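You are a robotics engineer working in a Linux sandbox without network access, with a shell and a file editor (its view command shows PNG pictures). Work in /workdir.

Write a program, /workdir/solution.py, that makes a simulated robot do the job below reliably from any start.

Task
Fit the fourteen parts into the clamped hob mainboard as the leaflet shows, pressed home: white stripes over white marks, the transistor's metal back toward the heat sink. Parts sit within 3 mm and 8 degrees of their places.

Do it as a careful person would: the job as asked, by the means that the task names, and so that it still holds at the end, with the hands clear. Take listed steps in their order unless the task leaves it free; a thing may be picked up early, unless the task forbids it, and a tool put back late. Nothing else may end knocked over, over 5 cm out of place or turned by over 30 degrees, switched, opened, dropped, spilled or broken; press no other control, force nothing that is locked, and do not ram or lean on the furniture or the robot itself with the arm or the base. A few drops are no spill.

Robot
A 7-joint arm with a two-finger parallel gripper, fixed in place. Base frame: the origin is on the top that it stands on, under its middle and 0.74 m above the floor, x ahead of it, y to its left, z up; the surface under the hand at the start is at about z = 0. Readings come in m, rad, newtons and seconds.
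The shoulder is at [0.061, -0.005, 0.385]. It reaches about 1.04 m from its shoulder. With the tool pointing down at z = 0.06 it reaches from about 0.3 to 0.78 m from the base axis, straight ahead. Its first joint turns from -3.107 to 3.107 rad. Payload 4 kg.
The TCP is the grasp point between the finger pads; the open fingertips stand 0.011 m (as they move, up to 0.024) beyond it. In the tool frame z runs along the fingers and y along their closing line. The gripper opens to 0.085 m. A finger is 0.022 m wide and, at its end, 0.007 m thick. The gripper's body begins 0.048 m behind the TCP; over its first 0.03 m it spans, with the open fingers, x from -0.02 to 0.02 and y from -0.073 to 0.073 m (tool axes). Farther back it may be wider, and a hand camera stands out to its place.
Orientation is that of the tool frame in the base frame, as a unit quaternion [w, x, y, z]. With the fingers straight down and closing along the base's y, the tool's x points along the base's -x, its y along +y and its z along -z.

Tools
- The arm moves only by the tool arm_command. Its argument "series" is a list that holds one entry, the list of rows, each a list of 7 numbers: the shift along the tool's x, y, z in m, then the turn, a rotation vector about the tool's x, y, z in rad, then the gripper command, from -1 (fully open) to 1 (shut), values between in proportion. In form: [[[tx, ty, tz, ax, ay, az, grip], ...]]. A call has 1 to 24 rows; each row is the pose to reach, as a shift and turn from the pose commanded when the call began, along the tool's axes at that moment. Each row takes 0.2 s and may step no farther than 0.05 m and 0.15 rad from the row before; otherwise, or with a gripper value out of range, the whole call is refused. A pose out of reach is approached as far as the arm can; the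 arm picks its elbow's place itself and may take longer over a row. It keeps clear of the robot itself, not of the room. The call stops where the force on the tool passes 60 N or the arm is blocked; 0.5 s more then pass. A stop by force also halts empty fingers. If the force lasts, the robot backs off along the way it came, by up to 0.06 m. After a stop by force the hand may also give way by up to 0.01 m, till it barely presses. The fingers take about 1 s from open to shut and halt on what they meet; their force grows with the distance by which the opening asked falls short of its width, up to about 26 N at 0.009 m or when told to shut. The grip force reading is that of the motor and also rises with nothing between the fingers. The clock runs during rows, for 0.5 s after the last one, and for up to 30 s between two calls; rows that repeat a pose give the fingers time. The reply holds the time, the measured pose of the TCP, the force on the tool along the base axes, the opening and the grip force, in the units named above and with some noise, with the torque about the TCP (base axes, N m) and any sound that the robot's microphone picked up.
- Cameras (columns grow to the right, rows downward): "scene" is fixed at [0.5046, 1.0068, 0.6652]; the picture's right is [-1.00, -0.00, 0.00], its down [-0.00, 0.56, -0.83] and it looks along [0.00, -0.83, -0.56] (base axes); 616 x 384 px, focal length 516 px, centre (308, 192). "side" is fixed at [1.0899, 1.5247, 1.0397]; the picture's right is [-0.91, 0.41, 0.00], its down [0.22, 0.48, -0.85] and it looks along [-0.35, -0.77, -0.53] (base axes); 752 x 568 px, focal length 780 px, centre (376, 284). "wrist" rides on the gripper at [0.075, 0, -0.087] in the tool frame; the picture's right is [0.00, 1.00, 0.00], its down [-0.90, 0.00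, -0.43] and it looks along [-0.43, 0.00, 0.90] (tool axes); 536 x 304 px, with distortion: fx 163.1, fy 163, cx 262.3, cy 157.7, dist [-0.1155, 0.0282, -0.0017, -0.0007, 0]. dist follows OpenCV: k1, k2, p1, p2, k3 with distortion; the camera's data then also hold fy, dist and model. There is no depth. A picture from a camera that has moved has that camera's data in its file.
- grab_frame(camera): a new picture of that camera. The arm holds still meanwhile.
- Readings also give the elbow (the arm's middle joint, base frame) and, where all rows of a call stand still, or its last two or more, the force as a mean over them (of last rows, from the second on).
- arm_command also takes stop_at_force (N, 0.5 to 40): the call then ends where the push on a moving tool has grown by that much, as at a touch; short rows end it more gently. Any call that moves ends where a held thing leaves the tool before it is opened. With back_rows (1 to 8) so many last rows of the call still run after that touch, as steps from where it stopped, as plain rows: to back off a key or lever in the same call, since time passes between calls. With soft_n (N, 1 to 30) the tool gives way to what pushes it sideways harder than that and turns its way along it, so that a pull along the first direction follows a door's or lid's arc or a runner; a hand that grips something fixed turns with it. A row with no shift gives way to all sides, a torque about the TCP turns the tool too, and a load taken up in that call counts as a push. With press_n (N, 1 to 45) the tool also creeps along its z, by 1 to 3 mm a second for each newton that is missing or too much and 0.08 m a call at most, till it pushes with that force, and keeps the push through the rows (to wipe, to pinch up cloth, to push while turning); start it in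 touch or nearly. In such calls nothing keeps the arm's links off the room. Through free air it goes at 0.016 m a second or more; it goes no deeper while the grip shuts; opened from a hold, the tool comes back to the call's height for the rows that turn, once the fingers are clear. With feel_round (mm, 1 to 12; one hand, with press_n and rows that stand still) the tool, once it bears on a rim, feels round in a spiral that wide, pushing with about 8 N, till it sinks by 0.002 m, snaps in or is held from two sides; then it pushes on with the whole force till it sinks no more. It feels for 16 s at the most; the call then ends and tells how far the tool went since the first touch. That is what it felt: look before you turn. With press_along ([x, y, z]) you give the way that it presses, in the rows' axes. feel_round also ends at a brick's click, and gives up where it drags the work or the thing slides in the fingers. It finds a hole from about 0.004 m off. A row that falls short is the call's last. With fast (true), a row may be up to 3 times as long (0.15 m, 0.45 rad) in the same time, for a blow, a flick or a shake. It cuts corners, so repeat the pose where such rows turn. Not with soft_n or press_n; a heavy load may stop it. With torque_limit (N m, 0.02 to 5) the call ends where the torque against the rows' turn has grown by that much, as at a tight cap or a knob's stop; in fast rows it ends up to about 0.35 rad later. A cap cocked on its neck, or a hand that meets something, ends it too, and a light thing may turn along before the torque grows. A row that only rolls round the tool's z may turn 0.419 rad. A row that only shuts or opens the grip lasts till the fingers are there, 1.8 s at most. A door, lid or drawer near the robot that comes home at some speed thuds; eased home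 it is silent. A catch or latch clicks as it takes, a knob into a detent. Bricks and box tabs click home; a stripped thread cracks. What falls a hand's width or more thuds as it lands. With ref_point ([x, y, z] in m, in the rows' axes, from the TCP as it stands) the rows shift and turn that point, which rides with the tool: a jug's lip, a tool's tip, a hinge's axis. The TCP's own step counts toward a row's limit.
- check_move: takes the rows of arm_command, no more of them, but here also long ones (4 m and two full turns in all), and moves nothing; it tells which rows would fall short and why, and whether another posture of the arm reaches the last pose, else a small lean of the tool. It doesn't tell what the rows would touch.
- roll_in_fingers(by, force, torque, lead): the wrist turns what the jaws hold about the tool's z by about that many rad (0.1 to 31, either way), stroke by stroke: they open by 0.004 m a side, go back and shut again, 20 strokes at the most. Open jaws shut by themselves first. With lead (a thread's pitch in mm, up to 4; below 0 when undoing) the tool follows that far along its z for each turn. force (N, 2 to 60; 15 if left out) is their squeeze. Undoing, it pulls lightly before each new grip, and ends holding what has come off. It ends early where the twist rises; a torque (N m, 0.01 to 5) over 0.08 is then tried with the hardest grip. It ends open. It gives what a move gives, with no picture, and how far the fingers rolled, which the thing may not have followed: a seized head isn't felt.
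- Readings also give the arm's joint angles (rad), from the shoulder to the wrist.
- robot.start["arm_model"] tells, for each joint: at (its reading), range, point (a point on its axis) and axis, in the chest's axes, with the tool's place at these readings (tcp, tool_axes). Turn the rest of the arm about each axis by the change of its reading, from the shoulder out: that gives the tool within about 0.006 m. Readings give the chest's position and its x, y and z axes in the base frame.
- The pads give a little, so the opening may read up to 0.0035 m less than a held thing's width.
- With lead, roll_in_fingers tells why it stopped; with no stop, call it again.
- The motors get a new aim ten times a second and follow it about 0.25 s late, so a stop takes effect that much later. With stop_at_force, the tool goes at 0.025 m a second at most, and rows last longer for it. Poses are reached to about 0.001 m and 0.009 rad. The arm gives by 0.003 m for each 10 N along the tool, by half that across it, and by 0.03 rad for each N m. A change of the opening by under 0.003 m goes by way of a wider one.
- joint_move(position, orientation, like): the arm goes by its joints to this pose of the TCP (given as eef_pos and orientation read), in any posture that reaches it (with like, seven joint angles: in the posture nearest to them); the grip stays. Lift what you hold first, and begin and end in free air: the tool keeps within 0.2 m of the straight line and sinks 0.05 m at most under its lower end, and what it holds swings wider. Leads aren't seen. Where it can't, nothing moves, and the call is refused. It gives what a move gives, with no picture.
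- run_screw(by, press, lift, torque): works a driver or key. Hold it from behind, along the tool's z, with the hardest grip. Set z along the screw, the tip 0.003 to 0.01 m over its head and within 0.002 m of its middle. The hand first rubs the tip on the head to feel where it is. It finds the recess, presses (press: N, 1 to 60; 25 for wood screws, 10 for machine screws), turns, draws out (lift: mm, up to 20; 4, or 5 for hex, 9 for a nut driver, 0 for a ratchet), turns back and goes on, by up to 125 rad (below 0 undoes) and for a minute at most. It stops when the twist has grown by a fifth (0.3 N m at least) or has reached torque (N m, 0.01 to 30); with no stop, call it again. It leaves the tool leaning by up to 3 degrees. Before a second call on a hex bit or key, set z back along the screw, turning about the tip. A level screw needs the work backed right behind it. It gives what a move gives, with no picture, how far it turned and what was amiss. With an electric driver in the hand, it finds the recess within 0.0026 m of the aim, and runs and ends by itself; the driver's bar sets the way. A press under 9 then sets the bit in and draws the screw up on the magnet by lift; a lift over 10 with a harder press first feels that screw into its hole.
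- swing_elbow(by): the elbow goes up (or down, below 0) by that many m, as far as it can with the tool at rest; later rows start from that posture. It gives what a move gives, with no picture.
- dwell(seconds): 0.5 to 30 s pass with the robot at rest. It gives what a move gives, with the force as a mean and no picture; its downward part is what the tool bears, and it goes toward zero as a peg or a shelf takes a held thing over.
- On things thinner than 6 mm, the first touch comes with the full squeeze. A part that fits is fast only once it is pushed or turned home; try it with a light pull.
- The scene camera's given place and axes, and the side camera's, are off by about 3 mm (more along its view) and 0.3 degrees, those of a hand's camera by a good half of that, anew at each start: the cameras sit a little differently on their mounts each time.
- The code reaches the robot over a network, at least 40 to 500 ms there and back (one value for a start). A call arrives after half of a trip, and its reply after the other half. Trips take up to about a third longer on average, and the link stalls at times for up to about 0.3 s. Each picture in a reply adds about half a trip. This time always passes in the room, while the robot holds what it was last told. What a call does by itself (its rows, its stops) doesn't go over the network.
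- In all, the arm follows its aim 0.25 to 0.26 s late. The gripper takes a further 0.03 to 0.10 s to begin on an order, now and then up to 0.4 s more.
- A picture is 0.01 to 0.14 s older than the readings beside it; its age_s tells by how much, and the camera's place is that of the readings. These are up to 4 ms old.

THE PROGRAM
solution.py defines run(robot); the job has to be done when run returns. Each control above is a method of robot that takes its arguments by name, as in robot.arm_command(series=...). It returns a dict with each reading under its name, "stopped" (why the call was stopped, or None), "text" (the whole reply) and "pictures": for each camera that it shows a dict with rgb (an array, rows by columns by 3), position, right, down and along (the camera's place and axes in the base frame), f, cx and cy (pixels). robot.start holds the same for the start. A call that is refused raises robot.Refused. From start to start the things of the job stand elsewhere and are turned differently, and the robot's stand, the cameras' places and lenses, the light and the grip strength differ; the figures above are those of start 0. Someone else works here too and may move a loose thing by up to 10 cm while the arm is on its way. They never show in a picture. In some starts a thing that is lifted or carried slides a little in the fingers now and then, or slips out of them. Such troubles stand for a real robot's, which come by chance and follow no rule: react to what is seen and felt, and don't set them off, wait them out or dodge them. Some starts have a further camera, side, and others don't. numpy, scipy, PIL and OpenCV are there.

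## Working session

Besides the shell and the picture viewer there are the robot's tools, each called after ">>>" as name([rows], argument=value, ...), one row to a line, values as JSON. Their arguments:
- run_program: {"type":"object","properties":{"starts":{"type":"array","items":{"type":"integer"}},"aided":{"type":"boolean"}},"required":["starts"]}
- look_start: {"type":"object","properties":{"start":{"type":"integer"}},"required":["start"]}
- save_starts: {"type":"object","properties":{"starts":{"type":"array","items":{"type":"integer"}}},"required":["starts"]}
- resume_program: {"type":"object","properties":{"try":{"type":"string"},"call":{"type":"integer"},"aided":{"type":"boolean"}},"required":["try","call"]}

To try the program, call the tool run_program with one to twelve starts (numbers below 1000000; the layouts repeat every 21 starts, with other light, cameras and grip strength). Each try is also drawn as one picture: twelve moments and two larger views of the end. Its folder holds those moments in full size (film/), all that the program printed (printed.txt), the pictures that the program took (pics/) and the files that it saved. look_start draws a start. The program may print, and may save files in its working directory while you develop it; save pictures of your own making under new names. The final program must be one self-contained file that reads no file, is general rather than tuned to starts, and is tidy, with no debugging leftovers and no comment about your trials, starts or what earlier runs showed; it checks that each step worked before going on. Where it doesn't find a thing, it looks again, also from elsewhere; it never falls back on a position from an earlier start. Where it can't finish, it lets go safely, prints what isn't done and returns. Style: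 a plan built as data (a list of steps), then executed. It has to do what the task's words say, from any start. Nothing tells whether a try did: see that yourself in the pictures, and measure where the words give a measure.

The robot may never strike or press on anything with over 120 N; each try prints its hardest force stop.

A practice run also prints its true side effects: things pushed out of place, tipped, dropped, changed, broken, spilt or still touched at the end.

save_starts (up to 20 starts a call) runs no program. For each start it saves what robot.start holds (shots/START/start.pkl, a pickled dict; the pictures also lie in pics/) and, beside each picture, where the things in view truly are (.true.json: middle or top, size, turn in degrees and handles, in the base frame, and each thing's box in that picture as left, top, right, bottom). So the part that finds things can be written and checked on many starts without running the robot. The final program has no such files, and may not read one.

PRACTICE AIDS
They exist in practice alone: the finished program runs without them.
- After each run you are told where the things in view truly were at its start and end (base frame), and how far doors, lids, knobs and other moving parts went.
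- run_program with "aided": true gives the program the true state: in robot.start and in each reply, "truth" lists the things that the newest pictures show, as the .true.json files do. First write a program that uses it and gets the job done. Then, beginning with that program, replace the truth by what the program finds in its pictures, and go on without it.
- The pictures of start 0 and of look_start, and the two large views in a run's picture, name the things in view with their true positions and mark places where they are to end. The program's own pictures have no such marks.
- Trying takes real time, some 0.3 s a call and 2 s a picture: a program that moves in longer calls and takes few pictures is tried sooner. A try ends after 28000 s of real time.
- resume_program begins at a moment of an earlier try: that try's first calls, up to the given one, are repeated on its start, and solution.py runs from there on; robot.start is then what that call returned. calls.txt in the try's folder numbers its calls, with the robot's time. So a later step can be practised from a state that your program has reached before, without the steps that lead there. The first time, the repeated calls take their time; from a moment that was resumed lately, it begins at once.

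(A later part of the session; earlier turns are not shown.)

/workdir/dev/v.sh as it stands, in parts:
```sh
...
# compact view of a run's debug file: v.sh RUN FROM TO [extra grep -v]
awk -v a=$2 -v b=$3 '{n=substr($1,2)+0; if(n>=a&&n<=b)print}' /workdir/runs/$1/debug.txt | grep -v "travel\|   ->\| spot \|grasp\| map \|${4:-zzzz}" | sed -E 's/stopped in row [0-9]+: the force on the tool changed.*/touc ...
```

```bash
cd /workdir && for r in 0 2 6 12; do echo "== $r"; awk '{n=substr($1,2)+0; if(n>'$([ $r = 0 ] && echo 510 || echo 0)')print}' runs/013_start$r/debug.txt | grep "stroke\|pressed\|plug_in\|clip_in\|top \|TROUBLE\|on clips\|HEARD" | sed -E 's/([0-9]\.[0-9]{2})[0-9]+/\1/g; s/, /,/g; s/  +/ /g; s/\[ /[/g; s/ \]/]/g; s/ False//; s/ True/ T/; s/stroke /s/; s/-?0\.0([],])/0\1/g; s/\.0([],])/\1/g; s/ at \[.*//' ; done | cut -c1-110 | head -230
```

```text
== 0
#528 s0 1 [0.8 -0.4 4.7] [-2.8 0.2 2.2] -0.03
#530 s0 -1 [-4.1 -0.5 5.9] [0.6 -0.1 2.3] 0.0
#541 s1.7 1 [1.1 0.1 5.1] [-3.1 2. 1.8] 0.06 T
#546 s1.7 -1 [-0. 0.1 5.] [2.5 -1.3 2.] 0.03
#550 s1.7 1 [0.9 0.3 4.8] [-5.6 -0.4 1.6] 0.07 T
#555 s1.7 -1 [0. 0.1 4.6] [3.1 -1.5 1.6] 0.02 T
#558 pressed [0.4 0.4 0.1] [-0.98 -0.04 5.74] 0.08 T
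#574 move ring choke plug_in 9.4 2.8 0.03 0.00 [[1,0,0],[0,0.6,-0.8]]
#593 s0 1 [0.4 0.1 4.9] [-2.2 0.9 -0.] 0.02 T
#598 s0 -1 [-0.8 0.3 4.3] [2.9 -2.3 2.] -0.03 T
#603 pressed [0.6 0.3 -0.5] [-1.44 1.39 5.31] -0.02 T
#622 move transformer plug_in 12.7 4.2 0.01 0.00 [[0,-1,0],[0,0,-1]]
#640 s0 1 [-0.3 -0.7 6.7] [-2.7 0.3 1.4] -0.01 T
#645 s0 -1 [-0.2 -0.8 6.] [4.6 -0.2 1.1] 0.0 T
#650 pressed [0.9 0.5 0.] [-0.56 -0.61 5.05] 0.05 T
#662 move grey capacitor plug_in 9.8 3.4 0.03 0.00 [[1,0,0],[0,-0.7,-0.7]]
#676 s0 1 [2.7 0.6 6.2] [-0.1 -0.2 1.2] -0.03
#677 s0 -1 [-2.9 0.1 6.3] [0.3 0.2 1.] -0.01
#686 s1.7 1 [3.3 -0.2 6.6] [0. -0. -0.4] -0.01
#688 s1.7 -1 [-1.3 -0. 6.2] [0.8 -0.1 0.2] 0.04
#693 s-1.7 1 [1.7 -2.2 6.4] [0.1 -0.1 -0.] -0.04
#695 s-1.7 -1 [-2.3 -2.6 6.1] [0.4 0. 1.] 0.0
#701 s3.4 1 [1.3 2.9 6.2] [0.1 0.2 0.1] -0.03
#704 s3.4 -1 [-2.4 2. 6.3] [0. -0.1 -0.1] 0.02
#710 s-3.4 1 [1.1 -3.5 6.1] [-0.1 0. 0.2] 0.01
#714 s-3.4 -1 [-2.6 -4.2 6.2] [0.1 -0.1 0.2] -0.03
#722 TROUBLE the pins do not find their holes
#730 move grey capacitor plug_in 9.7 3.6 0.03 0.00 [[-1,0,0],[0,-0.6,-0.8]]
#746 s0 1 [1.2 0.4 6.4] [-1.5 0.4 0.3] 0.01
#748 s0 -1 [-1.2 0.1 5.6] [3.9 0.7 0.9] 0.04 T
#751 s0 1 [0.6 -0. 5.7] [-2. -1.2 0.6] 0.03 T
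#756 pressed [0.5 0.3 0.5] [-1.45 -0.5 5.44] 0.0 T
#773 move control card plug_in 12.2 4.0 0.04 0.00 [[1,0,0],[0,-0.3,-1]]
#792 s0 1 [1.3 -0. 5.8] [-2.2 1.5 0.2] 0.02 T
#796 s0 -1 [-0.9 0.3 5.1] [2.5 -0.7 1.1] 0.04 T
#801 pressed [0.2 -0.1 3.4] [-1.84 -0.48 8.18] 0.04
#809 top touch [0.4 0.3 3.1] T 0
#810 top press 10 [1.4 -0.6 -0.4] [-1.15 -0.82 8.33] T
#820 move relay plug_in 9.6 3.0 0.01 0.00 [[-1,0,0],[0,-0.6,-0.8]]
#837 s0 1 [2.2 -0. 7.2] [-0. 0.2 0.2] 0.02
#839 s0 -1 [-2.3 0.8 6.6] [0. 0.1 0.1] -0.01
#848 s1.7 1 [0.6 -0. 5.6] [-2.1 1.2 0.3] 0.01 T
#853 s1.7 -1 [-0.7 0.2 5.6] [3.1 0.2 1.1] -0.1 T
#858 pressed [0.4 0.3 0.4] [0.37 -0.65 5.49] 0.0 T
#895 move yellow capacitor plug_in 9.4 2.7 0.02 0.00 [[-1,0,0],[0,-0.6,-0.8]]
#914 s0 1 [0.4 0.1 6.] [-1.2 -1.7 0.7] 0.04
#919 s0 -1 [-1.8 0.2 6.] [3.8 -2.2 1.4] -0.02 T
#922 s0 1 [-0.6 -0.5 5.6] [-1.2 1.9 0.8] 0.05
#925 s0 -1 [-5.9 -1. 6.2] [0.1 0.4 0.7] -0.02
#931 s1.7 1 [2.5 1. 6.5] [-0. 0.2 0.3] 0.01
#936 s1.7 -1 [-1.6 0.8 5.9] [2.1 -0.7 0.7] 0.04 T
#941 s1.7 1 [0.8 0.9 6.2] [-1.1 1.3 2.1] 0.05
#944 s1.7 -1 [-3.7 3. 6.3] [0.3 -0. 2.3] -0.02
#954 s-1.7 1 [2. -0.5 6.3] [-0.5 -0.3 0.8] -0.01
#955 s-1.7 -1 [-1.4 -0.1 5.5] [2.4 0.2 0.7] 0.0 T
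#959 s-1.7 1 [0.5 -0.2 5.9] [-0.5 1.1 2.6] 0.02
#961 s-1.7 -1 [-2.1 -0. 6.] [3.1 -1.7 0.8] -0.01 T
#970 s3.4 1 [2.1 3. 5.8] [-0.9 0.8 2.3] 0.01
#972 s3.4 -1 [-3.1 3.3 7.] [0. 0.1 -0.1] 0.01
#977 s-3.4 1 [3.2 -4. 6.4] [0. -0.1 0.3] 0.04
#981 s-3.4 -1 [-1.2 -3.3 6.] [0.7 -0.4 3.2] -0.02
#991 TROUBLE the pins do not find their holes
#999 move yellow capacitor plug_in 8.9 2.8 0.02 0.00 [[1,0,0],[0,-0.7,-0.7]]
#1017 s0 1 [1.3 -0. 5.2] [-3.5 0. 3.7] 0.02
#1021 s0 -1 [-3.9 -0.2 6.1] [1. -0.3 2.8] 0.03
#1029 s1.7 1 [3.1 1.2 5.9] [-0.2 -0.1 0.1] 0.0
#1032 s1.7 -1 [-0.5 1. 5.8] [1.9 -1.5 0.5] 0.08 T
#1037 s1.7 1 [2.1 1.1 6.3] [-2. -2. 0.6] 0.0 T
#1042 pressed [0.7 2.3 5.6] [-2.49 0.18 8.58] 0.06
#1053 top touch [1.1 -0.5 5.6] T 0
#1054 top press 10 [2.3 -1. 5.] [-1.27 -2.41 9.]
#1055 top press 14 [3.4 0.6 1.7] [-0.49 -2.49 8.02]
#1056 top press 22 [2.1 -1.4 -0.2] [-5.59 -5.89 20.11] T
#1066 move fuse clip_in 12.6 4.1 0.00 0.00 [[0,-1,0],[0,0,-1]]
#1081 on clips [0.19 0.21 -2.3] [0.3 0.8 0.4]
#1088 top touch [0.1 0. 5.3] T 0
#1089 top press 10 [1. 0.7 1.6] [-1.81 -0.03 7.45] T
#1131 move buzzer plug_in 7.1 1.2 0.01 0.00 [[0.7,0.7,0],[-0.4,0.5,-0.8]]
#1149 s0 1 [0.2 -0.3 8.2] [-1.8 -1.5 0.5] 0.03 T
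#1151 s0 -1 [-0.4 0.2 7.5] [3.3 0.7 0.5] -0.01 T
#1156 pressed [0.3 0.3 6.3] [-1.89 -1.08 7.62] 0.05
#1166 top touch [1.4 -0.4 5.6] T 0
#1167 top press 10 [1.7 -0.4 -0.2] [-0.59 0.9 6.46] T
#1202 move purple can plug_in 7.8 1.4 0.01 0.00 [[-1,-0.1,0],[0.1,-0.6,-0.8]]
#1216 s0 1 [0.4 0.3 7.1] [-2.6 -0.4 0.5] 0.03 T
#1221 s0 -1 [-2.1 -0. 7.8] [0.4 0.1 0.2] -0.02
#1226 s0 1 [-0.5 -1.1 5.5] [-4.4 -1. 3.6] 0.05 T
#1231 s0 -1 [-0.4 -1.1 5.3] [2.9 1.4 2.5] -0.08
#1240 s1.7 1 [2.4 2. 5.5] [0.3 -0.2 0.4] -0.03
#1242 s1.7 -1 [-1.3 1.8 5.6] [0.3 -0.2 1.] -0.02
#1252 s-1.7 1 [3.5 -1.8 8.] [-0.1 0. -0.2] 0.02
#1256 s-1.7 -1 [0.7 -2.3 5.3] [4. -0.2 2.4] -0.13 T
#1261 s-1.7 1 [0.8 -2. 5.4] [-3.8 -1.1 1.] 0.06 T
#1265 pressed [2.4 -0.6 5.] [-1.46 -0.4 8.13] 0.01
#1275 top touch [0.5 0.5 5.5] T 0
#1276 top press 10 [0.5 1. 0.3] [-1.16 0.27 6.65] T
== 2
#57 move heat sink plug_in 12.3 4.3 0.02 0.00 [[0,1,0],[0,0,-1]]
#74 s0 1 [0.3 0.5 5.6] [-3.5 1. 0.8] -0.07 T
#79 s0 -1 [0.3 0.6 5.4] [4.1 -0.6 -1.] -0.03 T
#84 pressed [0.1 -0.4 0.] [-0.35 1.78 4.67] 0.01 T
#100 move transistor plug_in 11.5 3.5 0.01 0.00 [[1,0,0],[0,0,-1]]
#115 s0 1 [0.4 0.7 7.5] [-3.1 0.3 -0.2] -0.03 T
#120 s0 -1 [-0.3 -0.3 6.3] [5.4 1.2 0.9] -0.02 T
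#125 pressed [0.1 0.1 2.5] [-0.59 1.07 6.1] -0.03
#136 top touch [-0.1 -0.9 2.9] T 8
#137 top press 10 [-0.3 -0.9 -0.2] [-1.01 0.1 8.06] T
#147 move rectifier plug_in 11.0 3.5 0.03 0.00 [[1,0,0],[0,0,-1]]
#166 s0 1 [-0.5 0.6 5.2] [-3.2 -0.2 2.6] 0.14 T
#171 s0 -1 [-0.6 0.5 5.4] [3.5 0.1 0.5] 0.08 T
#174 pressed [0.7 -0.6 5.] [-1.19 1.41 9.05] 0.14
#185 top touch [0.4 0.1 5.1] T 8
#186 top press 10 [0.1 -0.6 2.8] [-0.91 0.5 7.99]
#187 top press 14 [-0. -0.1 0.8] [-0.83 0.92 7.5] T
#220 move black capacitor plug_in 9.5 3.5 0.03 0.00 [[-1,0,0],[0,-0.6,-0.8]]
#239 s0 1 [2.4 -0.7 6.5] [0.1 0. 0.] 0.0
#244 s0 -1 [-1.5 -0.4 6.] [1.5 2.1 2.4] 0.03
#255 s1.7 1 [3.5 1.1 6.5] [0.3 -0.2 0.6] -0.02
#256 s1.7 -1 [-2.8 1.4 6.3] [-0. 0. -0.1] -0.01
#263 s-1.7 1 [1.5 -2.3 6.4] [-0.9 0.3 3.2] 0.03
#265 s-1.7 -1 [-2.5 -1.9 6.6] [-0.2 -0.3 0.] 0.01
#270 s3.4 1 [2.3 3.5 6.5] [0.1 -0.1 0.5] 0.01
#271 s3.4 -1 [-2.6 3.1 6.5] [-0. -0.3 -0.3] 0.02
#277 s-3.4 1 [1.8 -3.9 6.5] [0.3 -0.3 0.3] -0.03
#281 s-3.4 -1 [-2.3 -4.1 6.3] [0.6 0.1 2.8] -0.01
#290 TROUBLE the pins do not find their holes
#298 move black capacitor plug_in 7.0 3.5 0.03 0.00 [[-1,0,0],[0,-0.6,-0.8]]
#314 s0 1 [0.8 -0.5 5.5] [-2.1 0.7 0.6] 0.05 T
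#319 s0 -1 [-0.4 -0.3 5.3] [3.8 -1.3 0.8] 0.0 T
#324 pressed [-0.4 -0.3 0.5] [0.54 1.6 5.21] 0.02 T
#340 move ring choke plug_in 8.0 1.3 0.03 0.00 [[1,0,0],[0,0.6,-0.8]]
#359 s0 1 [2.7 0.2 8.] [0.1 0.2 0.2] -0.01
#361 s0 -1 [-1.3 0.4 7.4] [3.5 -0.8 0.9] -0.04 T
#365 s0 1 [0.6 0.5 7.3] [-2.5 0.8 1.1] 0.09 T
#370 pressed [-0.6 0.2 2.2] [0.9 -0.44 4.87] 0.02 T
#386 move transformer plug_in 11.7 4.1 0.02 0.00 [[1,0,0],[0,0.3,-1]]
#402 s0 1 [-0.1 0.1 6.4] [-4.4 0.2 0.5] 0.04 T
#407 s0 -1 [-0.5 0.1 6.3] [2.2 1. 0.4] 0.0 T
#410 pressed [-0.1 0.2 1.5] [-0.12 0.87 5.49] 0.12
#421 top touch [0.4 -0.2 1.5] T 8
#430 move grey capacitor plug_in 9.2 3.4 0.03 0.00 [[1,0,0],[0,-0.7,-0.7]]
#445 s0 1 [1. 0.6 5.7] [-0.5 0.4 0.6] 0.02
#446 s0 -1 [-3.3 1. 5.7] [0. 0.1 0.5] 0.0
#455 s1.7 1 [1. 0.7 5.] [-2.9 1.9 0.4] 0.0 T
#460 s1.7 -1 [-0.5 1. 4.6] [2.4 0.7 2.] 0.02
#465 s1.7 1 [3.9 2. 5.7] [-0.2 0.5 1.3] 0.0
#471 s-1.7 1 [2.4 -2.4 5.7] [-0.1 -0. 0.1] -0.03
#474 s-1.7 -1 [-1.8 -2.3 5.6] [1.1 0.7 3.4] -0.02
#482 s3.4 1 [1.5 3. 5.6] [0.1 0. -0.1] -0.02
#485 s3.4 -1 [-1.8 3. 5.8] [0.3 -0.1 0.2] 0.02
#491 s-3.4 1 [2.3 -4.2 5.8] [0. -0.1 0.3] 0.0
#496 s-3.4 -1 [-3.2 -3.8 5.8] [0.1 -0. 0.2] 0.02
#505 TROUBLE the pins do not find their holes
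#515 move grey capacitor plug_in 8.6 2.4 0.03 0.00 [[-1,0,0],[0,-0.6,-0.8]]
#530 s0 1 [1. 0.3 5.4] [-2.4 -0.7 0.6] 0.02 T
#535 s0 -1 [-0.8 0.5 5.2] [1.7 1.9 0.5] -0.09 T
#540 pressed [-0.6 0.3 0.4] [0.8 -1.16 5.57] -0.07 T
#553 move control card plug_in 12.1 4.0 0.04 0.00 [[1,0,0],[0,-0.3,-1]]
#569 s0 1 [0.9 0.1 5.6] [-0.9 -1.3 0.8] 0.02
#574 s0 -1 [-1.3 0.2 5.1] [5.5 -0.5 0.9] 0.12 T
#579 s0 1 [1.5 0.3 5.8] [-1.8 -0. 0.6] 0.05 T
#584 pressed [-0.4 -0.2 3.2] [0.46 1.55 6.88] 0.15
#595 top touch [0.2 0.4 3.4] T 0
#596 top press 10 [-0.4 -0.6 -0.3] [-0.87 0.64 7.44] T
#606 TROUBLE it is not where it seemed to be
#672 TROUBLE the arm finds no way there
== 6
#71 move heat sink plug_in 12.8 4.3 0.02 0.00 [[0,1,0],[0,0,-1]]
#94 s0 1 [-0.2 0.3 5.9] [-3.3 -0. 1.3] -0.09 T
#99 s0 -1 [-0.4 -0.2 5.] [4. 0.5 -1.] -0.09 T
#104 pressed [-0.5 0.5 0.] [0.46 2.87 5.07] -0.09 T
#119 move transistor plug_in 12.0 3.5 0.01 0.00 [[1,0,0],[0,0,-1]]
#137 s0 1 [0.3 0.6 6.6] [-3.1 -1.7 -0.4] 0.03 T
#142 s0 -1 [0.2 0.4 6.2] [4.7 -0.9 1.8] -0.01 T
#147 pressed [-0.1 -0.5 2.5] [-0.49 1.28 7.09] 0.07
#158 top touch [0. 0. 2.7] T 8
#159 top press 10 [0.2 -1.2 -0.1] [-0.82 0.3 7.88] T
#170 move rectifier plug_in 10.4 2.8 0.03 0.00 [[1,0,0],[0,-0.3,-1]]
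#186 s0 1 [1.7 -0. 5.6] [-2.2 0.6 0.4] -0.04 T
#189 s0 -1 [-0.6 -0.1 5.9] [1.1 0.9 0.3] -0.04
#194 s0 1 [4.1 0.8 5.9] [0.4 -0.2 0.4] 0.01
#203 s1.7 1 [1.6 0.7 6.5] [-0.8 -2.5 0.4] 0.04
#207 s1.7 -1 [-3.8 0. 6.] [2.1 0.2 1.1] 0.04 T
#210 s1.7 1 [-0.5 0.6 5.3] [-0.8 0.2 2.] 0.04
#211 s1.7 -1 [-1. 0.6 5.4] [5.8 0.1 1.9] 0.01 T
#219 s-1.7 1 [2.2 -2. 5.9] [-0.1 -0.1 0.2] 0.0
#222 s-1.7 -1 [-2.3 -2. 5.9] [-0.3 -0.1 -0.2] -0.01
#228 s3.4 1 [2.2 1.4 8.6] [-0.2 -0.2 -0.] 0.01
#233 s3.4 -1 [-2.8 0.1 7.4] [0. 0. -0.1] 0.0
#238 s-3.4 1 [3. -3.3 6.] [-0. 0. -0.] -0.02
#243 s-3.4 -1 [-0.9 -3.4 6.1] [-0. -0. 0.] 0.0
#249 TROUBLE the pins do not find their holes
#256 move rectifier plug_in 10.1 2.8 0.03 0.00 [[-1,0,0],[0,-0.3,-1]]
#273 s0 1 [2.6 0.5 5.9] [0.1 0.4 0.5] -0.02
#274 s0 -1 [-1.7 0.6 6.7] [1.2 -0.7 0.6] -0.03
#283 s1.7 1 [1. 1.7 5.] [-2.3 -0.3 2.4] -0.08
#288 s1.7 -1 [-4.1 2.4 5.7] [0.4 -0.1 0.8] -0.03
#295 s-1.7 1 [1.1 -0.8 5.6] [-0.7 1.1 0.8] 0.01
#300 s-1.7 -1 [-1.6 -0.6 5.5] [1.7 -0.4 2.9] 0.02
#307 s3.4 1 [3.2 2.4 5.7] [0.2 -0.2 -0.] -0.01
#310 s3.4 -1 [-0.7 2.5 5.7] [0.8 -0.1 0.2] -0.01
#316 s-3.4 1 [2. -1.3 6.7] [-0.5 1.1 0.3] -0.02
#321 s-3.4 -1 [-1.5 -0.3 5.2] [1.9 -0.2 2.8] 0.01
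#328 TROUBLE the pins do not find their holes
== 12
#65 move heat sink plug_in 12.8 4.3 0.02 0.00 [[0,1,0],[0,0,-1]]
#83 s0 1 [0.1 0.4 5.7] [-3.5 -0.5 1.2] 0.0 T
#88 s0 -1 [-0.3 -0.2 5.4] [4.7 0.6 -1.5] 0.09 T
#93 pressed [-0.3 0.1 4.9] [-2.47 3.69 7.1] 0.03
#104 top touch [-0.5 -0.4 5.1] T 0
#105 top press 10 [0.3 -0.7 -0.1] [-1.43 0.99 7.13] T
#117 move transistor plug_in 12.0 3.5 0.01 0.00 [[1,0,0],[0,0,-1]]
#129 TROUBLE it slipped out of the fingers
#164 move transistor plug_in 7.2 1.0 0.01 0.00 [[1,0,0],[0,0.6,-0.8]]
#175 TROUBLE it slipped out of the fingers
#238 TROUBLE it is not where it seemed to be
#254 TROUBLE it is not where it seemed to be
```

```bash
cd /workdir && awk '/def plug_in/,/def clip_in/' old/src4/i_job.py; ls runs | tr '\n' ' '; for r in runs/011*; do echo "== $r"; grep "press\|feel\|touch\|TROUBLE\|plug_in" $r/debug.txt | grep -v "STOP\|descend\|down" | sed -E 's/([0-9]\.[0-9]{2})[0-9]+/\1/g; s/, /,/g; s/  +/ /g; s/\[ /[/g; s/ \]/]/g; s/ False//; s/ True/ T/; s/-?0\.0([],])/0\1/g; s/\.0([],])/\1/g; s/ at \[.*//' | cut -c1-130 | head -42; done
```

```text
    def plug_in(self, part, held, seat):
        """Feel the pins into their holes and press the part home."""
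        arm = self.arm
        home, rise = self.carry(part, held, seat)

        def height():
            debug('   at', (seat[:3, :3].T @ (arm.pose[:3, 3] - home[:3, 3]) * 1000).round(1), (seat[:3, :3].T @ arm.force).round(1), arm.width, arm.reply.get('heard'), arm.reply['text'].split('time:')[0][:150])
            return arm.pose[2, 3] - home[2, 3]

        snapped = False
        if not self.lower(home[2, 3] + PIN + 3 * MM, 3):
            arm.settle(shifted(home, Z * (PIN + 3 * MM)), 0.4 * MM, stop_at_force=3)
            height()
            arm.move(shifted(arm.aim, -Z * (PIN + 3 * MM)), step=MM, rest=0, stop_at_force=2.5)
        if height() < PIN + 5 * MM:
            snapped = self.press(10)
            if not snapped and height() > 3.5 * MM:
                snapped = self.press(12, 3, feel_round=4)
            for force in (16, 22):
                if not snapped and height() < 4.5 * MM:
                    snapped = self.press(force)
        height()
        if not snapped:
            arm.rise(rise + max(arm.force[2], 0) / STIFFNESS)
            raise Trouble('it did not snap home')
        self.press(14, 3)
        part.pose, part.fitted = seat, True
        self.let_go(TIGHT_PLAY, rise)

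    def clip_in(self, part, held, over):
003_start0 004_start0 005_start17 006_start0 006_start10 006_start12 006_start3 007_start0 007_start12 007_start18 007_start4 008_start1 008_start10 008_start11 008_start2 008_start3 008_start7 009_start13 009_start15 009_start16 009_start19 009_start20 009_start21 009_start26 009_start29 009_start35 009_start38 009_start6 009_start9 010_start0 010_start1 010_start10 010_start15 010_start3 010_start5 010_start7 010_start9 011_start0 011_start12 011_start4 012_start0 012_start10 012_start9 013_start0 013_start12 013_start2 013_start6 == runs/011_start0
#56 move heat sink plug_in 11.0 3.6 0.02 0.00 [[0,-1,0],[0.5,0,-0.9]]
#90 TROUBLE it is not where it seemed to be
#132 move transistor plug_in 9.3 2.2 0.01 0.00 [[1,0,0],[0,0.5,-0.9]]
#161 move rectifier plug_in 10.1 2.4 0.03 0.00 [[1,0,0],[0,-0.3,-1]]
#214 move black capacitor plug_in 9.7 3.3 0.03 0.00 [[-1,0,0],[0,-0.6,-0.8]]
#231 TROUBLE the arm finds no way there
#239 move black capacitor plug_in 8.9 3.3 0.03 0.00 [[1,0,0],[0,-0.7,-0.7]]
#272 move ring choke plug_in 9.2 2.6 0.03 0.00 [[1,0,0],[0,0.6,-0.8]]
#304 move transformer plug_in 12.7 4.2 0.01 0.00 [[0,-1,0],[0,0,-1]]
#337 move grey capacitor plug_in 9.7 3.4 0.03 0.00 [[1,0,0],[0,-0.7,-0.7]]
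#375 move control card plug_in 12.2 4.0 0.04 0.00 [[1,0,0],[0,-0.3,-1]]
#409 move relay plug_in 9.5 2.9 0.01 0.00 [[-1,0,0],[0,-0.6,-0.8]]
#416 TROUBLE it has been moved
#466 move relay plug_in 7.5 1.2 0.01 0.00 [[1,0,0],[0,-0.7,-0.7]]
#535 move yellow capacitor plug_in 9.3 2.6 0.02 0.00 [[-1,0,0],[0,-0.6,-0.8]]
#595 fuse touch [0.34 0.02 4.47] [0.4 -0.6 0.]
#596 fuse press [1.74 0.22 0.77] [-2.4 -0.9 10.4] snap
#649 move buzzer plug_in 7.2 0.9 0.01 0.00 [[-1,-0.2,0],[0.2,-0.6,-0.8]]
#682 TROUBLE it did not snap home
#689 move buzzer plug_in 7.5 0.9 0.01 0.00 [[1,-0.2,0],[0.1,0.6,-0.8]]
#752 move purple can plug_in 7.4 1.1 0.01 0.00 [[-1,-0.3,0],[0.2,-0.6,-0.8]]
#785 TROUBLE it did not snap home
#793 move purple can plug_in 4.9 1.1 0.01 0.00 [[-1,-0.2,0],[0.2,-0.6,-0.8]]
#806 TROUBLE it slipped out of the fingers
#881 TROUBLE the arm finds no way there
#1079 move blue can plug_in 8.5 1.8 0.01 0.00 [[1,-0.2,0],[0.1,0.6,-0.8]]
#1089 TROUBLE the arm finds no way there
#1098 move blue can plug_in 5.8 1.6 0.01 0.00 [[1,-0.2,0],[0.1,0.6,-0.8]]
#1108 TROUBLE the arm finds no way there
#1116 move blue can plug_in 3.5 1.8 0.01 0.00 [[1,-0.2,0],[0.1,0.6,-0.8]]
#1126 TROUBLE the arm finds no way there
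#1135 move blue can plug_in 0.8 1.6 0.01 0.00 [[1,-0.2,0],[0.1,0.6,-0.8]]
#1145 TROUBLE the arm finds no way there
#1153 move blue can plug_in -1.7 1.6 0.01 0.00 [[1,-0.2,0],[0.1,0.6,-0.8]]
#1163 TROUBLE the arm finds no way there
#1171 move blue can plug_in -4.2 1.6 0.01 0.00 [[1,-0.2,0],[0.1,0.6,-0.8]]
#1181 TROUBLE the arm finds no way there
#1190 move blue can plug_in -6.7 1.6 0.01 0.00 [[1,-0.2,0],[0.1,0.6,-0.8]]
#1200 TROUBLE the arm finds no way there
#1208 move blue can plug_in -9.2 1.6 0.01 0.00 [[1,-0.2,0],[0.1,0.6,-0.8]]
#1218 TROUBLE the arm finds no way there
#1227 move blue can plug_in -11.5 1.8 0.01 0.00 [[1,-0.2,0],[0.1,0.6,-0.8]]
== runs/011_start12
#53 move heat sink plug_in 12.8 4.3 0.02 0.00 [[0,1,0],[0,0,-1]]
#96 TROUBLE it is not where it seemed to be
#145 move transistor plug_in 7.0 0.8 0.01 0.00 [[1,0,0],[0,0.6,-0.8]]
#153 TROUBLE the arm finds no way there
#164 move transistor plug_in 6.3 0.7 0.01 0.00 [[-1,0,0],[0,0.7,-0.7]]
#173 TROUBLE the fingers met something
#181 move transistor plug_in 4.1 0.4 0.01 0.00 [[1,0,0],[0,0.6,-0.8]]
#186 TROUBLE it has been moved
#233 move transistor plug_in 3.8 0.7 0.01 0.00 [[-1,0,0],[0,0.7,-0.7]]
#240 TROUBLE the fingers met something
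#250 move transistor plug_in 1.6 0.4 0.01 0.00 [[1,0,0],[0,0.6,-0.8]]
#255 TROUBLE it has been moved
#302 move transistor plug_in 1.3 0.7 0.01 0.00 [[-1,0,0],[0,0.7,-0.7]]
#307 TROUBLE the fingers met something
#315 move transistor plug_in -0.9 0.4 0.01 0.00 [[1,0,0],[0,0.6,-0.8]]
#318 TROUBLE it has been moved
#363 move transistor plug_in -1.2 0.7 0.01 0.00 [[-1,0,0],[0,0.7,-0.7]]
#367 TROUBLE the fingers met something
#378 move transistor plug_in -3.1 0.7 0.01 0.00 [[1,0,0],[0,0.6,-0.8]]
#384 TROUBLE it has been moved
#394 move rectifier plug_in 10.9 3.4 0.03 0.00 [[1,0,0],[0,0,-1]]
#408 TROUBLE it slipped out of the fingers
#468 TROUBLE the fingers did not shut on it as they should
#938 TROUBLE it slipped out of the fingers
#1008 move ring choke plug_in 7.1 1.1 0.03 0.00 [[1,0,0],[0,0.6,-0.8]]
#1035 TROUBLE it slipped out of the fingers
#1083 move ring choke plug_in 10.8 4.1 0.01 0.00 [[0,-1,0],[0.5,0,-0.9]]
#1123 move transformer plug_in 12.4 4.2 0.01 0.00 [[0,1,0],[0,0,-1]]
#1188 move grey capacitor plug_in 9.1 2.4 0.03 0.00 [[-1,0,0],[0,-0.6,-0.8]]
#1222 move control card plug_in 12.3 4.3 0.00 0.00 [[0,1,0],[0,0,-1]]
#1255 move relay plug_in 8.4 2.1 0.01 0.00 [[-1,0,0],[0,-0.6,-0.8]]
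#1284 TROUBLE the arm finds no way there
#1293 move relay plug_in 7.3 1.2 0.01 0.00 [[1,0,0],[0,-0.7,-0.7]]
#1319 TROUBLE the arm finds no way there
#1330 move relay plug_in 4.3 0.8 0.01 0.00 [[1,0,0],[0,-0.7,-0.7]]
#1370 TROUBLE it did not snap home
#1381 move relay plug_in 1.4 0.4 0.01 0.00 [[1,0,0],[0,-0.7,-0.7]]
#1390 TROUBLE the fingers did not shut on it as they should
#1424 move relay plug_in 5.9 2.1 0.01 0.00 [[-1,0,0],[0,-0.6,-0.8]]
#1487 move yellow capacitor plug_in 8.9 2.5 0.02 0.00 [[-1,0,0],[0,-0.6,-0.8]]
#1535 TROUBLE the fingers did not shut on it as they should
#1552 TROUBLE the fingers did not shut on it as they should
== runs/011_start4
#54 move heat sink plug_in 12.7 4.3 0.02 0.00 [[0,1,0],[0,0,-1]]
#74 TROUBLE it did not snap home
#106 TROUBLE it is not where it seemed to be
#192 TROUBLE it is not where it seemed to be
#246 move heat sink plug_in 12.3 4.3 0.02 0.00 [[0,-1,0],[0,0,-1]]
#253 TROUBLE the fingers met something
#271 move heat sink plug_in 10.6 4.2 0.08 0.00 [[1,0,0],[0,-0.2,-1]]
#314 TROUBLE it is not where it seemed to be
#370 move transistor plug_in 11.9 3.5 0.01 0.00 [[1,0,0],[0,0,-1]]
#409 move rectifier plug_in 9.9 2.4 0.03 0.00 [[1,0,0],[0,-0.3,-1]]
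#935 move transformer plug_in 12.1 4.1 0.02 0.00 [[-1,0,0],[0,0.3,-1]]
#990 move grey capacitor plug_in 8.9 2.1 0.03 0.00 [[-1,0,0],[0,-0.6,-0.8]]
#1009 TROUBLE the arm finds no way there
#1016 move grey capacitor plug_in 6.4 2.1 0.03 0.00 [[-1,0,0],[0,-0.6,-0.8]]
#1032 TROUBLE the arm finds no way there
#1039 move grey capacitor plug_in 3.9 2.1 0.03 0.00 [[-1,0,0],[0,-0.6,-0.8]]
#1052 TROUBLE the arm finds no way there
#1059 move grey capacitor plug_in 1.4 2.1 0.03 0.00 [[-1,0,0],[0,-0.6,-0.8]]
#1074 TROUBLE the arm finds no way there
#1082 move grey capacitor plug_in -1.1 2.1 0.03 0.00 [[-1,0,0],[0,-0.6,-0.8]]
#1098 TROUBLE the arm finds no way there
#1105 move grey capacitor plug_in -3.6 2.1 0.03 0.00 [[-1,0,0],[0,-0.6,-0.8]]
#1121 TROUBLE the arm finds no way there
#1128 move grey capacitor plug_in -6.1 2.1 0.03 0.00 [[-1,0,0],[0,-0.6,-0.8]]
#1140 TROUBLE it slipped out of the fingers
#1248 move control card plug_in 12.0 4.0 0.04 0.00 [[1,0,0],[0,-0.3,-1]]
#1316 move relay plug_in 9.1 2.9 0.01 0.00 [[-1,0,0],[0,-0.6,-0.8]]
#1326 TROUBLE the arm finds no way there
#1342 move relay plug_in 6.6 2.9 0.01 0.00 [[-1,0,0],[0,-0.6,-0.8]]
#1352 TROUBLE the arm finds no way there
#1363 move relay plug_in 4.1 2.9 0.01 0.00 [[-1,0,0],[0,-0.6,-0.8]]
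#1373 TROUBLE the arm finds no way there
#1389 move relay plug_in 1.6 2.9 0.01 0.00 [[-1,0,0],[0,-0.6,-0.8]]
#1399 TROUBLE the arm finds no way there
#1412 move relay plug_in -0.9 2.9 0.01 0.00 [[-1,0,0],[0,-0.6,-0.8]]
#1422 TROUBLE the arm finds no way there
#1438 move relay plug_in -3.4 2.9 0.01 0.00 [[-1,0,0],[0,-0.6,-0.8]]
#1448 TROUBLE the arm finds no way there
#1463 move relay plug_in -5.9 2.9 0.01 0.00 [[-1,0,0],[0,-0.6,-0.8]]
#1473 TROUBLE the arm finds no way there
#1490 move relay plug_in -8.4 2.9 0.01 0.00 [[-1,0,0],[0,-0.6,-0.8]]
#1500 TROUBLE the arm finds no way there
```

```bash
cd /workdir && for r in runs/011*; do echo "== $r"; grep "   at \|plug_in\|snap home" $r/debug.txt | grep -B1 -A0 "   at \|snap home" | grep -v "^--" | sed -E 's/([0-9]\.[0-9]{2})[0-9]+/\1/g; s/, /,/g; s/  +/ /g; s/\[ /[/g; s/ \]/]/g; s/ None//; s/ at \[/ [/; s/plug_in.*//; s/stopped in row [0-9]+: the force on the tool changed.*/touch/; s/\] 0\.0[0-9]/]/' | cut -c1-120 | awk '/move/{printf "\n%s %s %s",$1,$3,$4; next}{ $1=""; printf " |%s",$0}' | cut -c1-420; echo; done
```

```text
== runs/011_start0

#56 heat sink | [-0.1 0.5 9.] [-0. 0.3 -0.8] | [-0.7 0.3 7.5] [0.4 1.1 -1.] | [0.1 0.3 5.4] [-1.6 3.7 8.9] | [-0.8 0.3 0.1] [-0.1 0.4 -0.3] snap
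#132 transistor  | [-0.1 0.2 9.1] [-0.5 0.6 0.6] | [-0.3 0. 5.4] [-0.6 0.1 -0.3] | [-0.4 -0.1 -0.2] [3.4 -3.1 9.9] snap
#161 rectifier  | [-0.2 0.2 9.] [0.4 -0.3 0.1] | [-0.1 -0.1 7.2] [-0.8 0.8 -0.1] | [-1.2 -0.1 4.9] [3.7 -1.9 9.] | [-0.5 -0.5 0.1] [1.2 0.6 0.2] snap
#239 black capacitor | [-0.1 -0.4 9.4] [-0.2 -0.4 -1.2] | [0.4 0.4 6.8] [-0.7 -0.7 0.] | [0.9 0.6 4.5] [-1.7 1.8 9.2] | [0.4 0.9 -0.4] [0.2 0.1 0.9] snap
#272 ring choke | [-0.1 -0.2 9.1] [-0.7 0.4 -0.9] | [-0.3 -0.5 4.4] [-0.6 0.6 -0.1] | [-0. -0.6 -0.8] [1.1 -2.7 6.9] snap
#304 transformer  | [0.1 0.6 8.4] [0.2 0.5 -1.1] | [-1.5 0. 7.5] [-0.4 -0.4 -0.1] | [-1.5 0. 0.] [-0.2 -1.8 9.2] snap
#337 grey capacitor | [-0.2 0.1 9.] [-0.1 0.6 0.2] | [-0. 0.4 6.9] [-0.2 0.1 -0.6] | [-0.2 0.7 -0.] [0.8 0.3 8.1] snap
#375 control card | [-0.8 -0.3 9.1] [0.3 0.1 -0.7] | [-1.2 0.2 5.3] [-0.2 -0.1 0.5] | [-1.2 0.3 4.7] [2.7 -0.8 10.2] | [0.1 0.4 -0.5] [0.6 0.8 1.4] snap
#466 relay  | [0.6 -0. 8.9] [-0. 0.3 0.9] | [0.1 0.2 5.2] [-0.6 0.4 -1.8] | [-0.2 1. -0.] [1.4 0. 9.8] snap
#535 yellow capacitor | [0.5 0.9 8.7] [-0.2 0.1 -0.9] | [0.1 0.6 6.6] [0.2 -0.9 -0.3] | [0.6 0.8 1.] [-2.4 1.4 7.9] snap
#649 buzzer  | [-0.2 -0.2 9.] [-0.1 -0.1 -0.2] | [0.7 0.5 4.4] [-0.1 -0.7 0.6] | [0.7 1. 3.9] [0.3 -1. 9.] | [-0.3 -0.7 2.4] [4.2 1. 7.5] | [-1.3 -0.7 2.2] [4.2 1.8 15.6] | [-1.7 -0.7 1.6] [4.4 0.8 21.8] | TROUBLE it did not snap home
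#689 buzzer  | [-0.6 -0. 9.] [-0. 0.3 0.] | [0.5 -0.3 4.3] [-0.1 -0. 1.4] | [0.6 -0.6 3.9] [-0.8 0.7 10.1] | [-0.1 2.3 -0.3] [0.2 -0.1 0.] snap
#752 purple can | [0.5 0.7 8.9] [-0.1 0.1 0.] | [-0.2 0.3 6.7] [-0.4 -0.2 0.4] | [-0.7 1.2 6.6] [1.6 -0.2 10.3] | [-2.6 1.7 -0.9] [3.7 -1.8 6.5] | [-3.6 5.9 -2.5] [5.6 3.7 15.7] | [-3.9 5.8 -2.9] [5.2 3. 20.3] | TROUBLE it did not snap home

== runs/011_start12

#53 heat sink | [-0.2 -0.3 9.1] [-0.3 -0.1 -1.4] | [-0.5 -0.3 6.9] [0.3 -0.9 -1.] | [0.1 -0.1 4.8] [1.3 -2.7 8.4] | [0.3 -0.1 0.2] [0.7 0.5 0.7] snap
#1008 ring choke | [0.1 0.1 8.6] [0.5 0.3 1.1] | [-1.5 0.2 6.1] [0.4 0. 0.4] | [-1.6 0.1 5.8] [0.7 -1.4 9.7] | [2. -0. 0.4] [-0.2 -0.3 -0.4] | [1.2 0.9 -10.7] [0.2 -3.8 13.8] | [1.2 0.8 -10.7] [0.5 -4.5 22.5]
#1083 ring choke | [-0.1 -0.2 9.6] [0.6 0.4 0.6] | [-0.1 -0.3 9.6] [-0.5 -1.2 0.7] | [-0.3 -0.1 9.3] [0.3 -2.1 9.9] | [0.3 1.6 3.2] [4.4 -12.5 8.3] | [-0.7 1.9 2.7] [2.8 -14.1 15.2] snap
#1123 transformer  | [0.2 0.5 8.8] [0.4 -0.5 -0.1] | [0.3 0.3 7.] [1.1 0.6 -1.1] | [0.1 0.3 0.4] [2.4 -0.8 7.2] snap
#1188 grey capacitor | [-0.5 -0.2 9.7] [0.4 0. 0.] | [0.3 1.1 4.9] [-0.8 0.5 -1.] | [0.5 1.3 -1.3] [2.1 1.1 8.1] snap
#1222 control card | [-0.5 0.7 10.1] [-0.6 -0.2 0.1] | [-0.5 0.8 5.6] [-0.6 1.3 -0.7] | [-0.4 0.8 4.] [1.8 0.5 8.] | [0. 0.1 -0.5] [-0.3 0.6 0.9] snap
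#1330 relay  | [0.1 0.1 8.8] [-0.8 -0.4 0.1] | [0. 0.8 4.9] [0.4 0.5 -0.1] | [0. 2.8 3.3] [1.4 1.4 11.1] | [0. 2.8 3.3] [1.4 1.4 11.1] | [0.2 3.7 1.4] [2.4 1.6 16.1] | [0.1 3.6 1.3] [3.3 1.5 21.4] | TROUBLE it did not snap home
#1424 relay  | [0.5 0.2 9.9] [-0.3 0.1 -0.1] | [0.2 1.4 4.4] [-1. 0.4 0.] | [0.2 1.4 -1.] [2.1 2.5 6.8] snap
#1487 yellow capacitor | [-0.6 -0.1 8.8] [0.6 0.3 -0.5] | [-0.1 0.4 4.4] [0.2 -1.2 -0.1] | [-0.2 0.5 3.8] [0.4 -0.2 8.6] | [0.2 1.2 -1.5] [-0.3 -1. -0.2] snap
#1792 buzzer  | [0.2 -0.1 9.8] [-0. 0.3 0.] | [0.1 -0. 4.3] [-0.3 -0.3 0.4] | [0.9 -0.1 -1.] [0. -0.5 6.9] snap
#1999 purple can | [0.1 0.1 9.] [-0. 0.3 0.] | [0.7 0.8 5.9] [-0.3 -0.2 0.3] | [0.3 1. 5.6] [2.4 -0.1 9.2] | [4.1 0.4 -1.7] [-1.2 1.6 8.9] | [3.2 0.3 -2.5] [-1.8 1.9 15.] | [2.8 0.7 -6.8] [-1.6 -0. 22.9] snap
#2116 blue can | [-0.4 0.1 9.5] [0.6 -0.5 1.3] | [0.7 0.6 5.1] [0. -0.6 1.2] | [0.8 0.3 4.6] [0.6 0.3 8.3] | [3.8 0.3 -0.8] [-0.7 0.6 7.6] | [4.1 0.5 -1.6] [-1.2 1.9 15.8] | [5.9 0.9 -4.] [0.9 2.3 19.7] | TROUBLE it did not snap home
#2335 blue can | [-0.1 0.1 9.1] [0.2 -0.2 -0.3] | [-1. 0.1 4.6] [-0.1 -0.5 1.1] | [-0.9 -0.1 4.1] [-0.7 0.5 9.1] | [2.8 -0. -1.6] [-1. -0.6 0.3] snap

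== runs/011_start4

#54 heat sink | [-0.5 -0.2 12.] [0.2 1.5 -0.2] | [-0.5 -0.2 12.] [0.2 1.5 -0.2] | TROUBLE it did not snap home
#271 heat sink | [-0.1 -0.5 8.9] [0.1 -0.4 -1.7] | [0.1 0. 5.] [-1. -0.2 0.1] | [-0.6 -0.1 0.] [1.2 -1.1 10.1] snap
#370 transistor  | [-0.4 -0.1 8.6] [0.2 0.2 0.1] | [-0.6 0.5 7.7] [-0.6 1.7 -0.5] | [-0.5 0.4 0.2] [-0.6 -1.3 8.] snap
#409 rectifier  | [0.2 -0.5 8.4] [-0.5 0.1 -0.7] | [0. -0.6 7.4] [0.3 0.4 -0.6] | [-0.4 -0.5 0.9] [-0.4 -2.2 5.3] snap
#935 transformer  | [-0.1 0. 8.8] [0.5 0.8 -0.5] | [0.3 0.7 7.1] [1.2 0.8 -0.5] | [0.6 0.5 0.2] [1.3 2.1 5.2] snap
#1248 control card | [0.6 -0. 9.7] [0.6 0.3 -0.5] | [0.3 0.1 5.1] [-0.9 -0.4 -0.7] | [-0.5 0.2 -0.4] [2.1 -1.4 9.8] snap
#1975 buzzer  | [-0.2 -0.3 9.] [0.6 0.1 0.4] | [0.2 0.4 6.7] [1.4 -0.6 0.2] | [-0.1 0.7 4.8] [0.1 0.1 7.7] | [-0.3 -0.6 -0.3] [0.7 -0.1 1.1] snap
#2078 purple can | [0. 0.3 9.2] [-1. 0.9 -0.3] | [-0.2 0.7 7.] [0.1 -1.2 -0.2] | [-0.4 0.4 6.9] [-0.7 0.5 9.8] | [-2.3 5.2 0.8] [-3.2 -2.3 7.5] | [-3.1 5.5 0.1] [-5.1 -0.5 15.1] | [-5. 6.5 -2.1] [-7.3 0.2 20.2] | TROUBLE it did not snap home
#2256 purple can | [-0.7 0.2 9.1] [0. -0.3 0.1] | [-1.2 -0.2 6.3] [0. -0.4 -0.6] | [-1.2 -0.3 4.9] [-0.1 -0.4 9.4] | [-4.5 -0.1 1.] [0.1 3.1 8.3] | [-4.7 -0. 0.9] [-0.5 0.3 16.1] | [-6.8 0.9 -1.2] [-3.2 0.5 19.7] | TROUBLE it did not snap home
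#2296 purple can | [-0.3 0.1 9.1] [-0.2 -0.3 -0.1] | [-1.2 0.1 6.7] [0.2 0.8 -0.6] | [-1. 0.2 4.4] [-1. -0.8 11.4] | [-2.4 1.2 -1.9] [0.5 -1.1 7.8] | [-2.4 1.2 -2.] [-0.7 -1.7 14.8] | [-2.5 1.2 -2.1] [-1. -2.1 22.8] | TROUBLE it did not snap home
#2332 purple can | [0.3 -0.9 8.] [-0.4 -0.3 -0.5] | [-0.3 -0.2 6.4] [-0. 0.2 0.3] | [0.3 -0. 4.4] [-1.9 0.5 8.4] | [-3.3 1. -2.1] [0.6 -0.1 0.2] snap
#2394 blue can | [-0.2 0. 8.6] [0.4 0.1 -0.3] | [-0.6 -0.6 6.4] [0.2 -2.8 0.1] | [-1.2 -0.5 4.4] [-1. -3.9 10.5] | [-1.2 0.3 4.8] [-1.3 -2.4 8.1] | [-1.2 0.3 4.8] [-1.3 -2.4 8.1] | [-1.2 0.3 4.8] [-1.3 -2.4 8.1] | TROUBLE it did not snap home
#2451 blue can | [0.1 -0.2 9.2] [-0.7 -1. -0.4] | [-0. 0.8 5.2] [0.7 1. 1.8] | [-0.2 0.8 4.7] [-0.6 0.7 9.9] | [-1.8 1.6 4.9] [0. -0.7 2.3] | [-1.8 1.6 4.9] [0. -0.7 2.3] | [-1.8 1.6 4.9] [0. -0.7 2.3] | TROUBLE it did not snap home
#2494 blue can | [-0.1 0.3 8.9] [-0.3 0.9 -0.2] | [0.3 -0.7 6.6] [0.1 -1. -0.4] | [-0.5 -0.8 4.5] [0.1 -3. 10.] | [-0.2 -1. 4.6] [-1.9 -0.2 7.8] | [-0.2 -1. 4.6] [-1.9 -0.2 7.8] | [-0.2 -1. 4.6] [-1.9 -0.2 7.8] | TROUBLE it did not snap home
#2535 blue can | [0. -0.3 9.4] [-0.4 -0.5 0.5] | [-0.1 -1.2 6.8] [-0.2 -1.5 -0.1] | [-0.1 -1. 4.6] [-0.1 -3.4 10.5] | [1.1 -1. 4.] [-7.9 -10.2 8.9] | [1.3 -0.8 3.8] [-8.4 -11.2 16.3] | [1.3 -0.7 3.7] [-7.8 -11.6 21.5] | TROUBLE it did not snap home
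#2578 blue can | [0.1 0. 8.8] [-0.2 1.3 0.8] | [0.3 -1.1 5.1] [-0.4 -0.2 0.9] | [0. -0.8 4.4] [0.6 -1.3 10.7] | [-1. -0.3 4.8] [2.6 4.8 7.1] | [-1. -0.3 4.8] [2.6 4.8 7.1] | [-1. -0.3 4.8] [2.6 4.8 7.1] | TROUBLE it did not snap home
#2620 blue can | [-0.2 0.5 8.8] [0.6 -0.1 -0.2] | [-0.6 0.4 7.5] [-0.6 2. 0.3] | [-0.5 0.7 6.6] [-0.8 2. 10.] | [1.6 -0.2 6.2] [-1.4 3.5 7.4] | [1.6 -0.2 6.2] [-1.4 3.5 7.4] | [1.6 -0.2 6.2] [-1.4 3.5 7.4] | TROUBLE it did not snap home
#2673 blue can | [0.7 -0.6 8.5] [-0. 0.1 0.2] | [0.2 -0.2 7.2] [-0.7 -0. 0.2] | [-0. -0.1 7.] [-0.9 -0.8 9.8] | [-0.2 0.3 6.2] [-0.7 -1. 0.1] | [-0.2 0.3 6.2] [-0.7 -1. 0.1] | [-0.2 0.3 6.2] [-0.7 -1. 0.1] | TROUBLE it did not snap home
#2724 blue can | [-0.1 0.4 9.1] [0. 0. -0.1] | [-0.1 0.2 5.1] [0.7 0.2 1.4] | [-0.3 0.4 4.6] [0.1 -1.3 10.5] | [-1.9 -0.2 2.7] [-0.9 1.4 7.5] | [-1.9 -0.2 2.4] [-1.1 1.5 15.5] | [-1.2 -0.5 1.9] [0.9 0.2 20.9] | TROUBLE it did not snap home
#2774 blue can | [-0.1 0.2 8.9] [-0.5 -0.3 0.6] | [0.2 -0.5 6.9] [0.8 -0.2 0.2] | [-0.2 -0.9 5.3] [-0.7 -1.9 8.7] | [-2.7 7.6 5.4] [-1.4 -0.1 7.9] | [-2.7 7.6 5.4] [-1.4 -0.1 7.9] | [-2.7 7.6 5.4] [-1.4 -0.1 7.9] | TROUBLE it did not snap home
```

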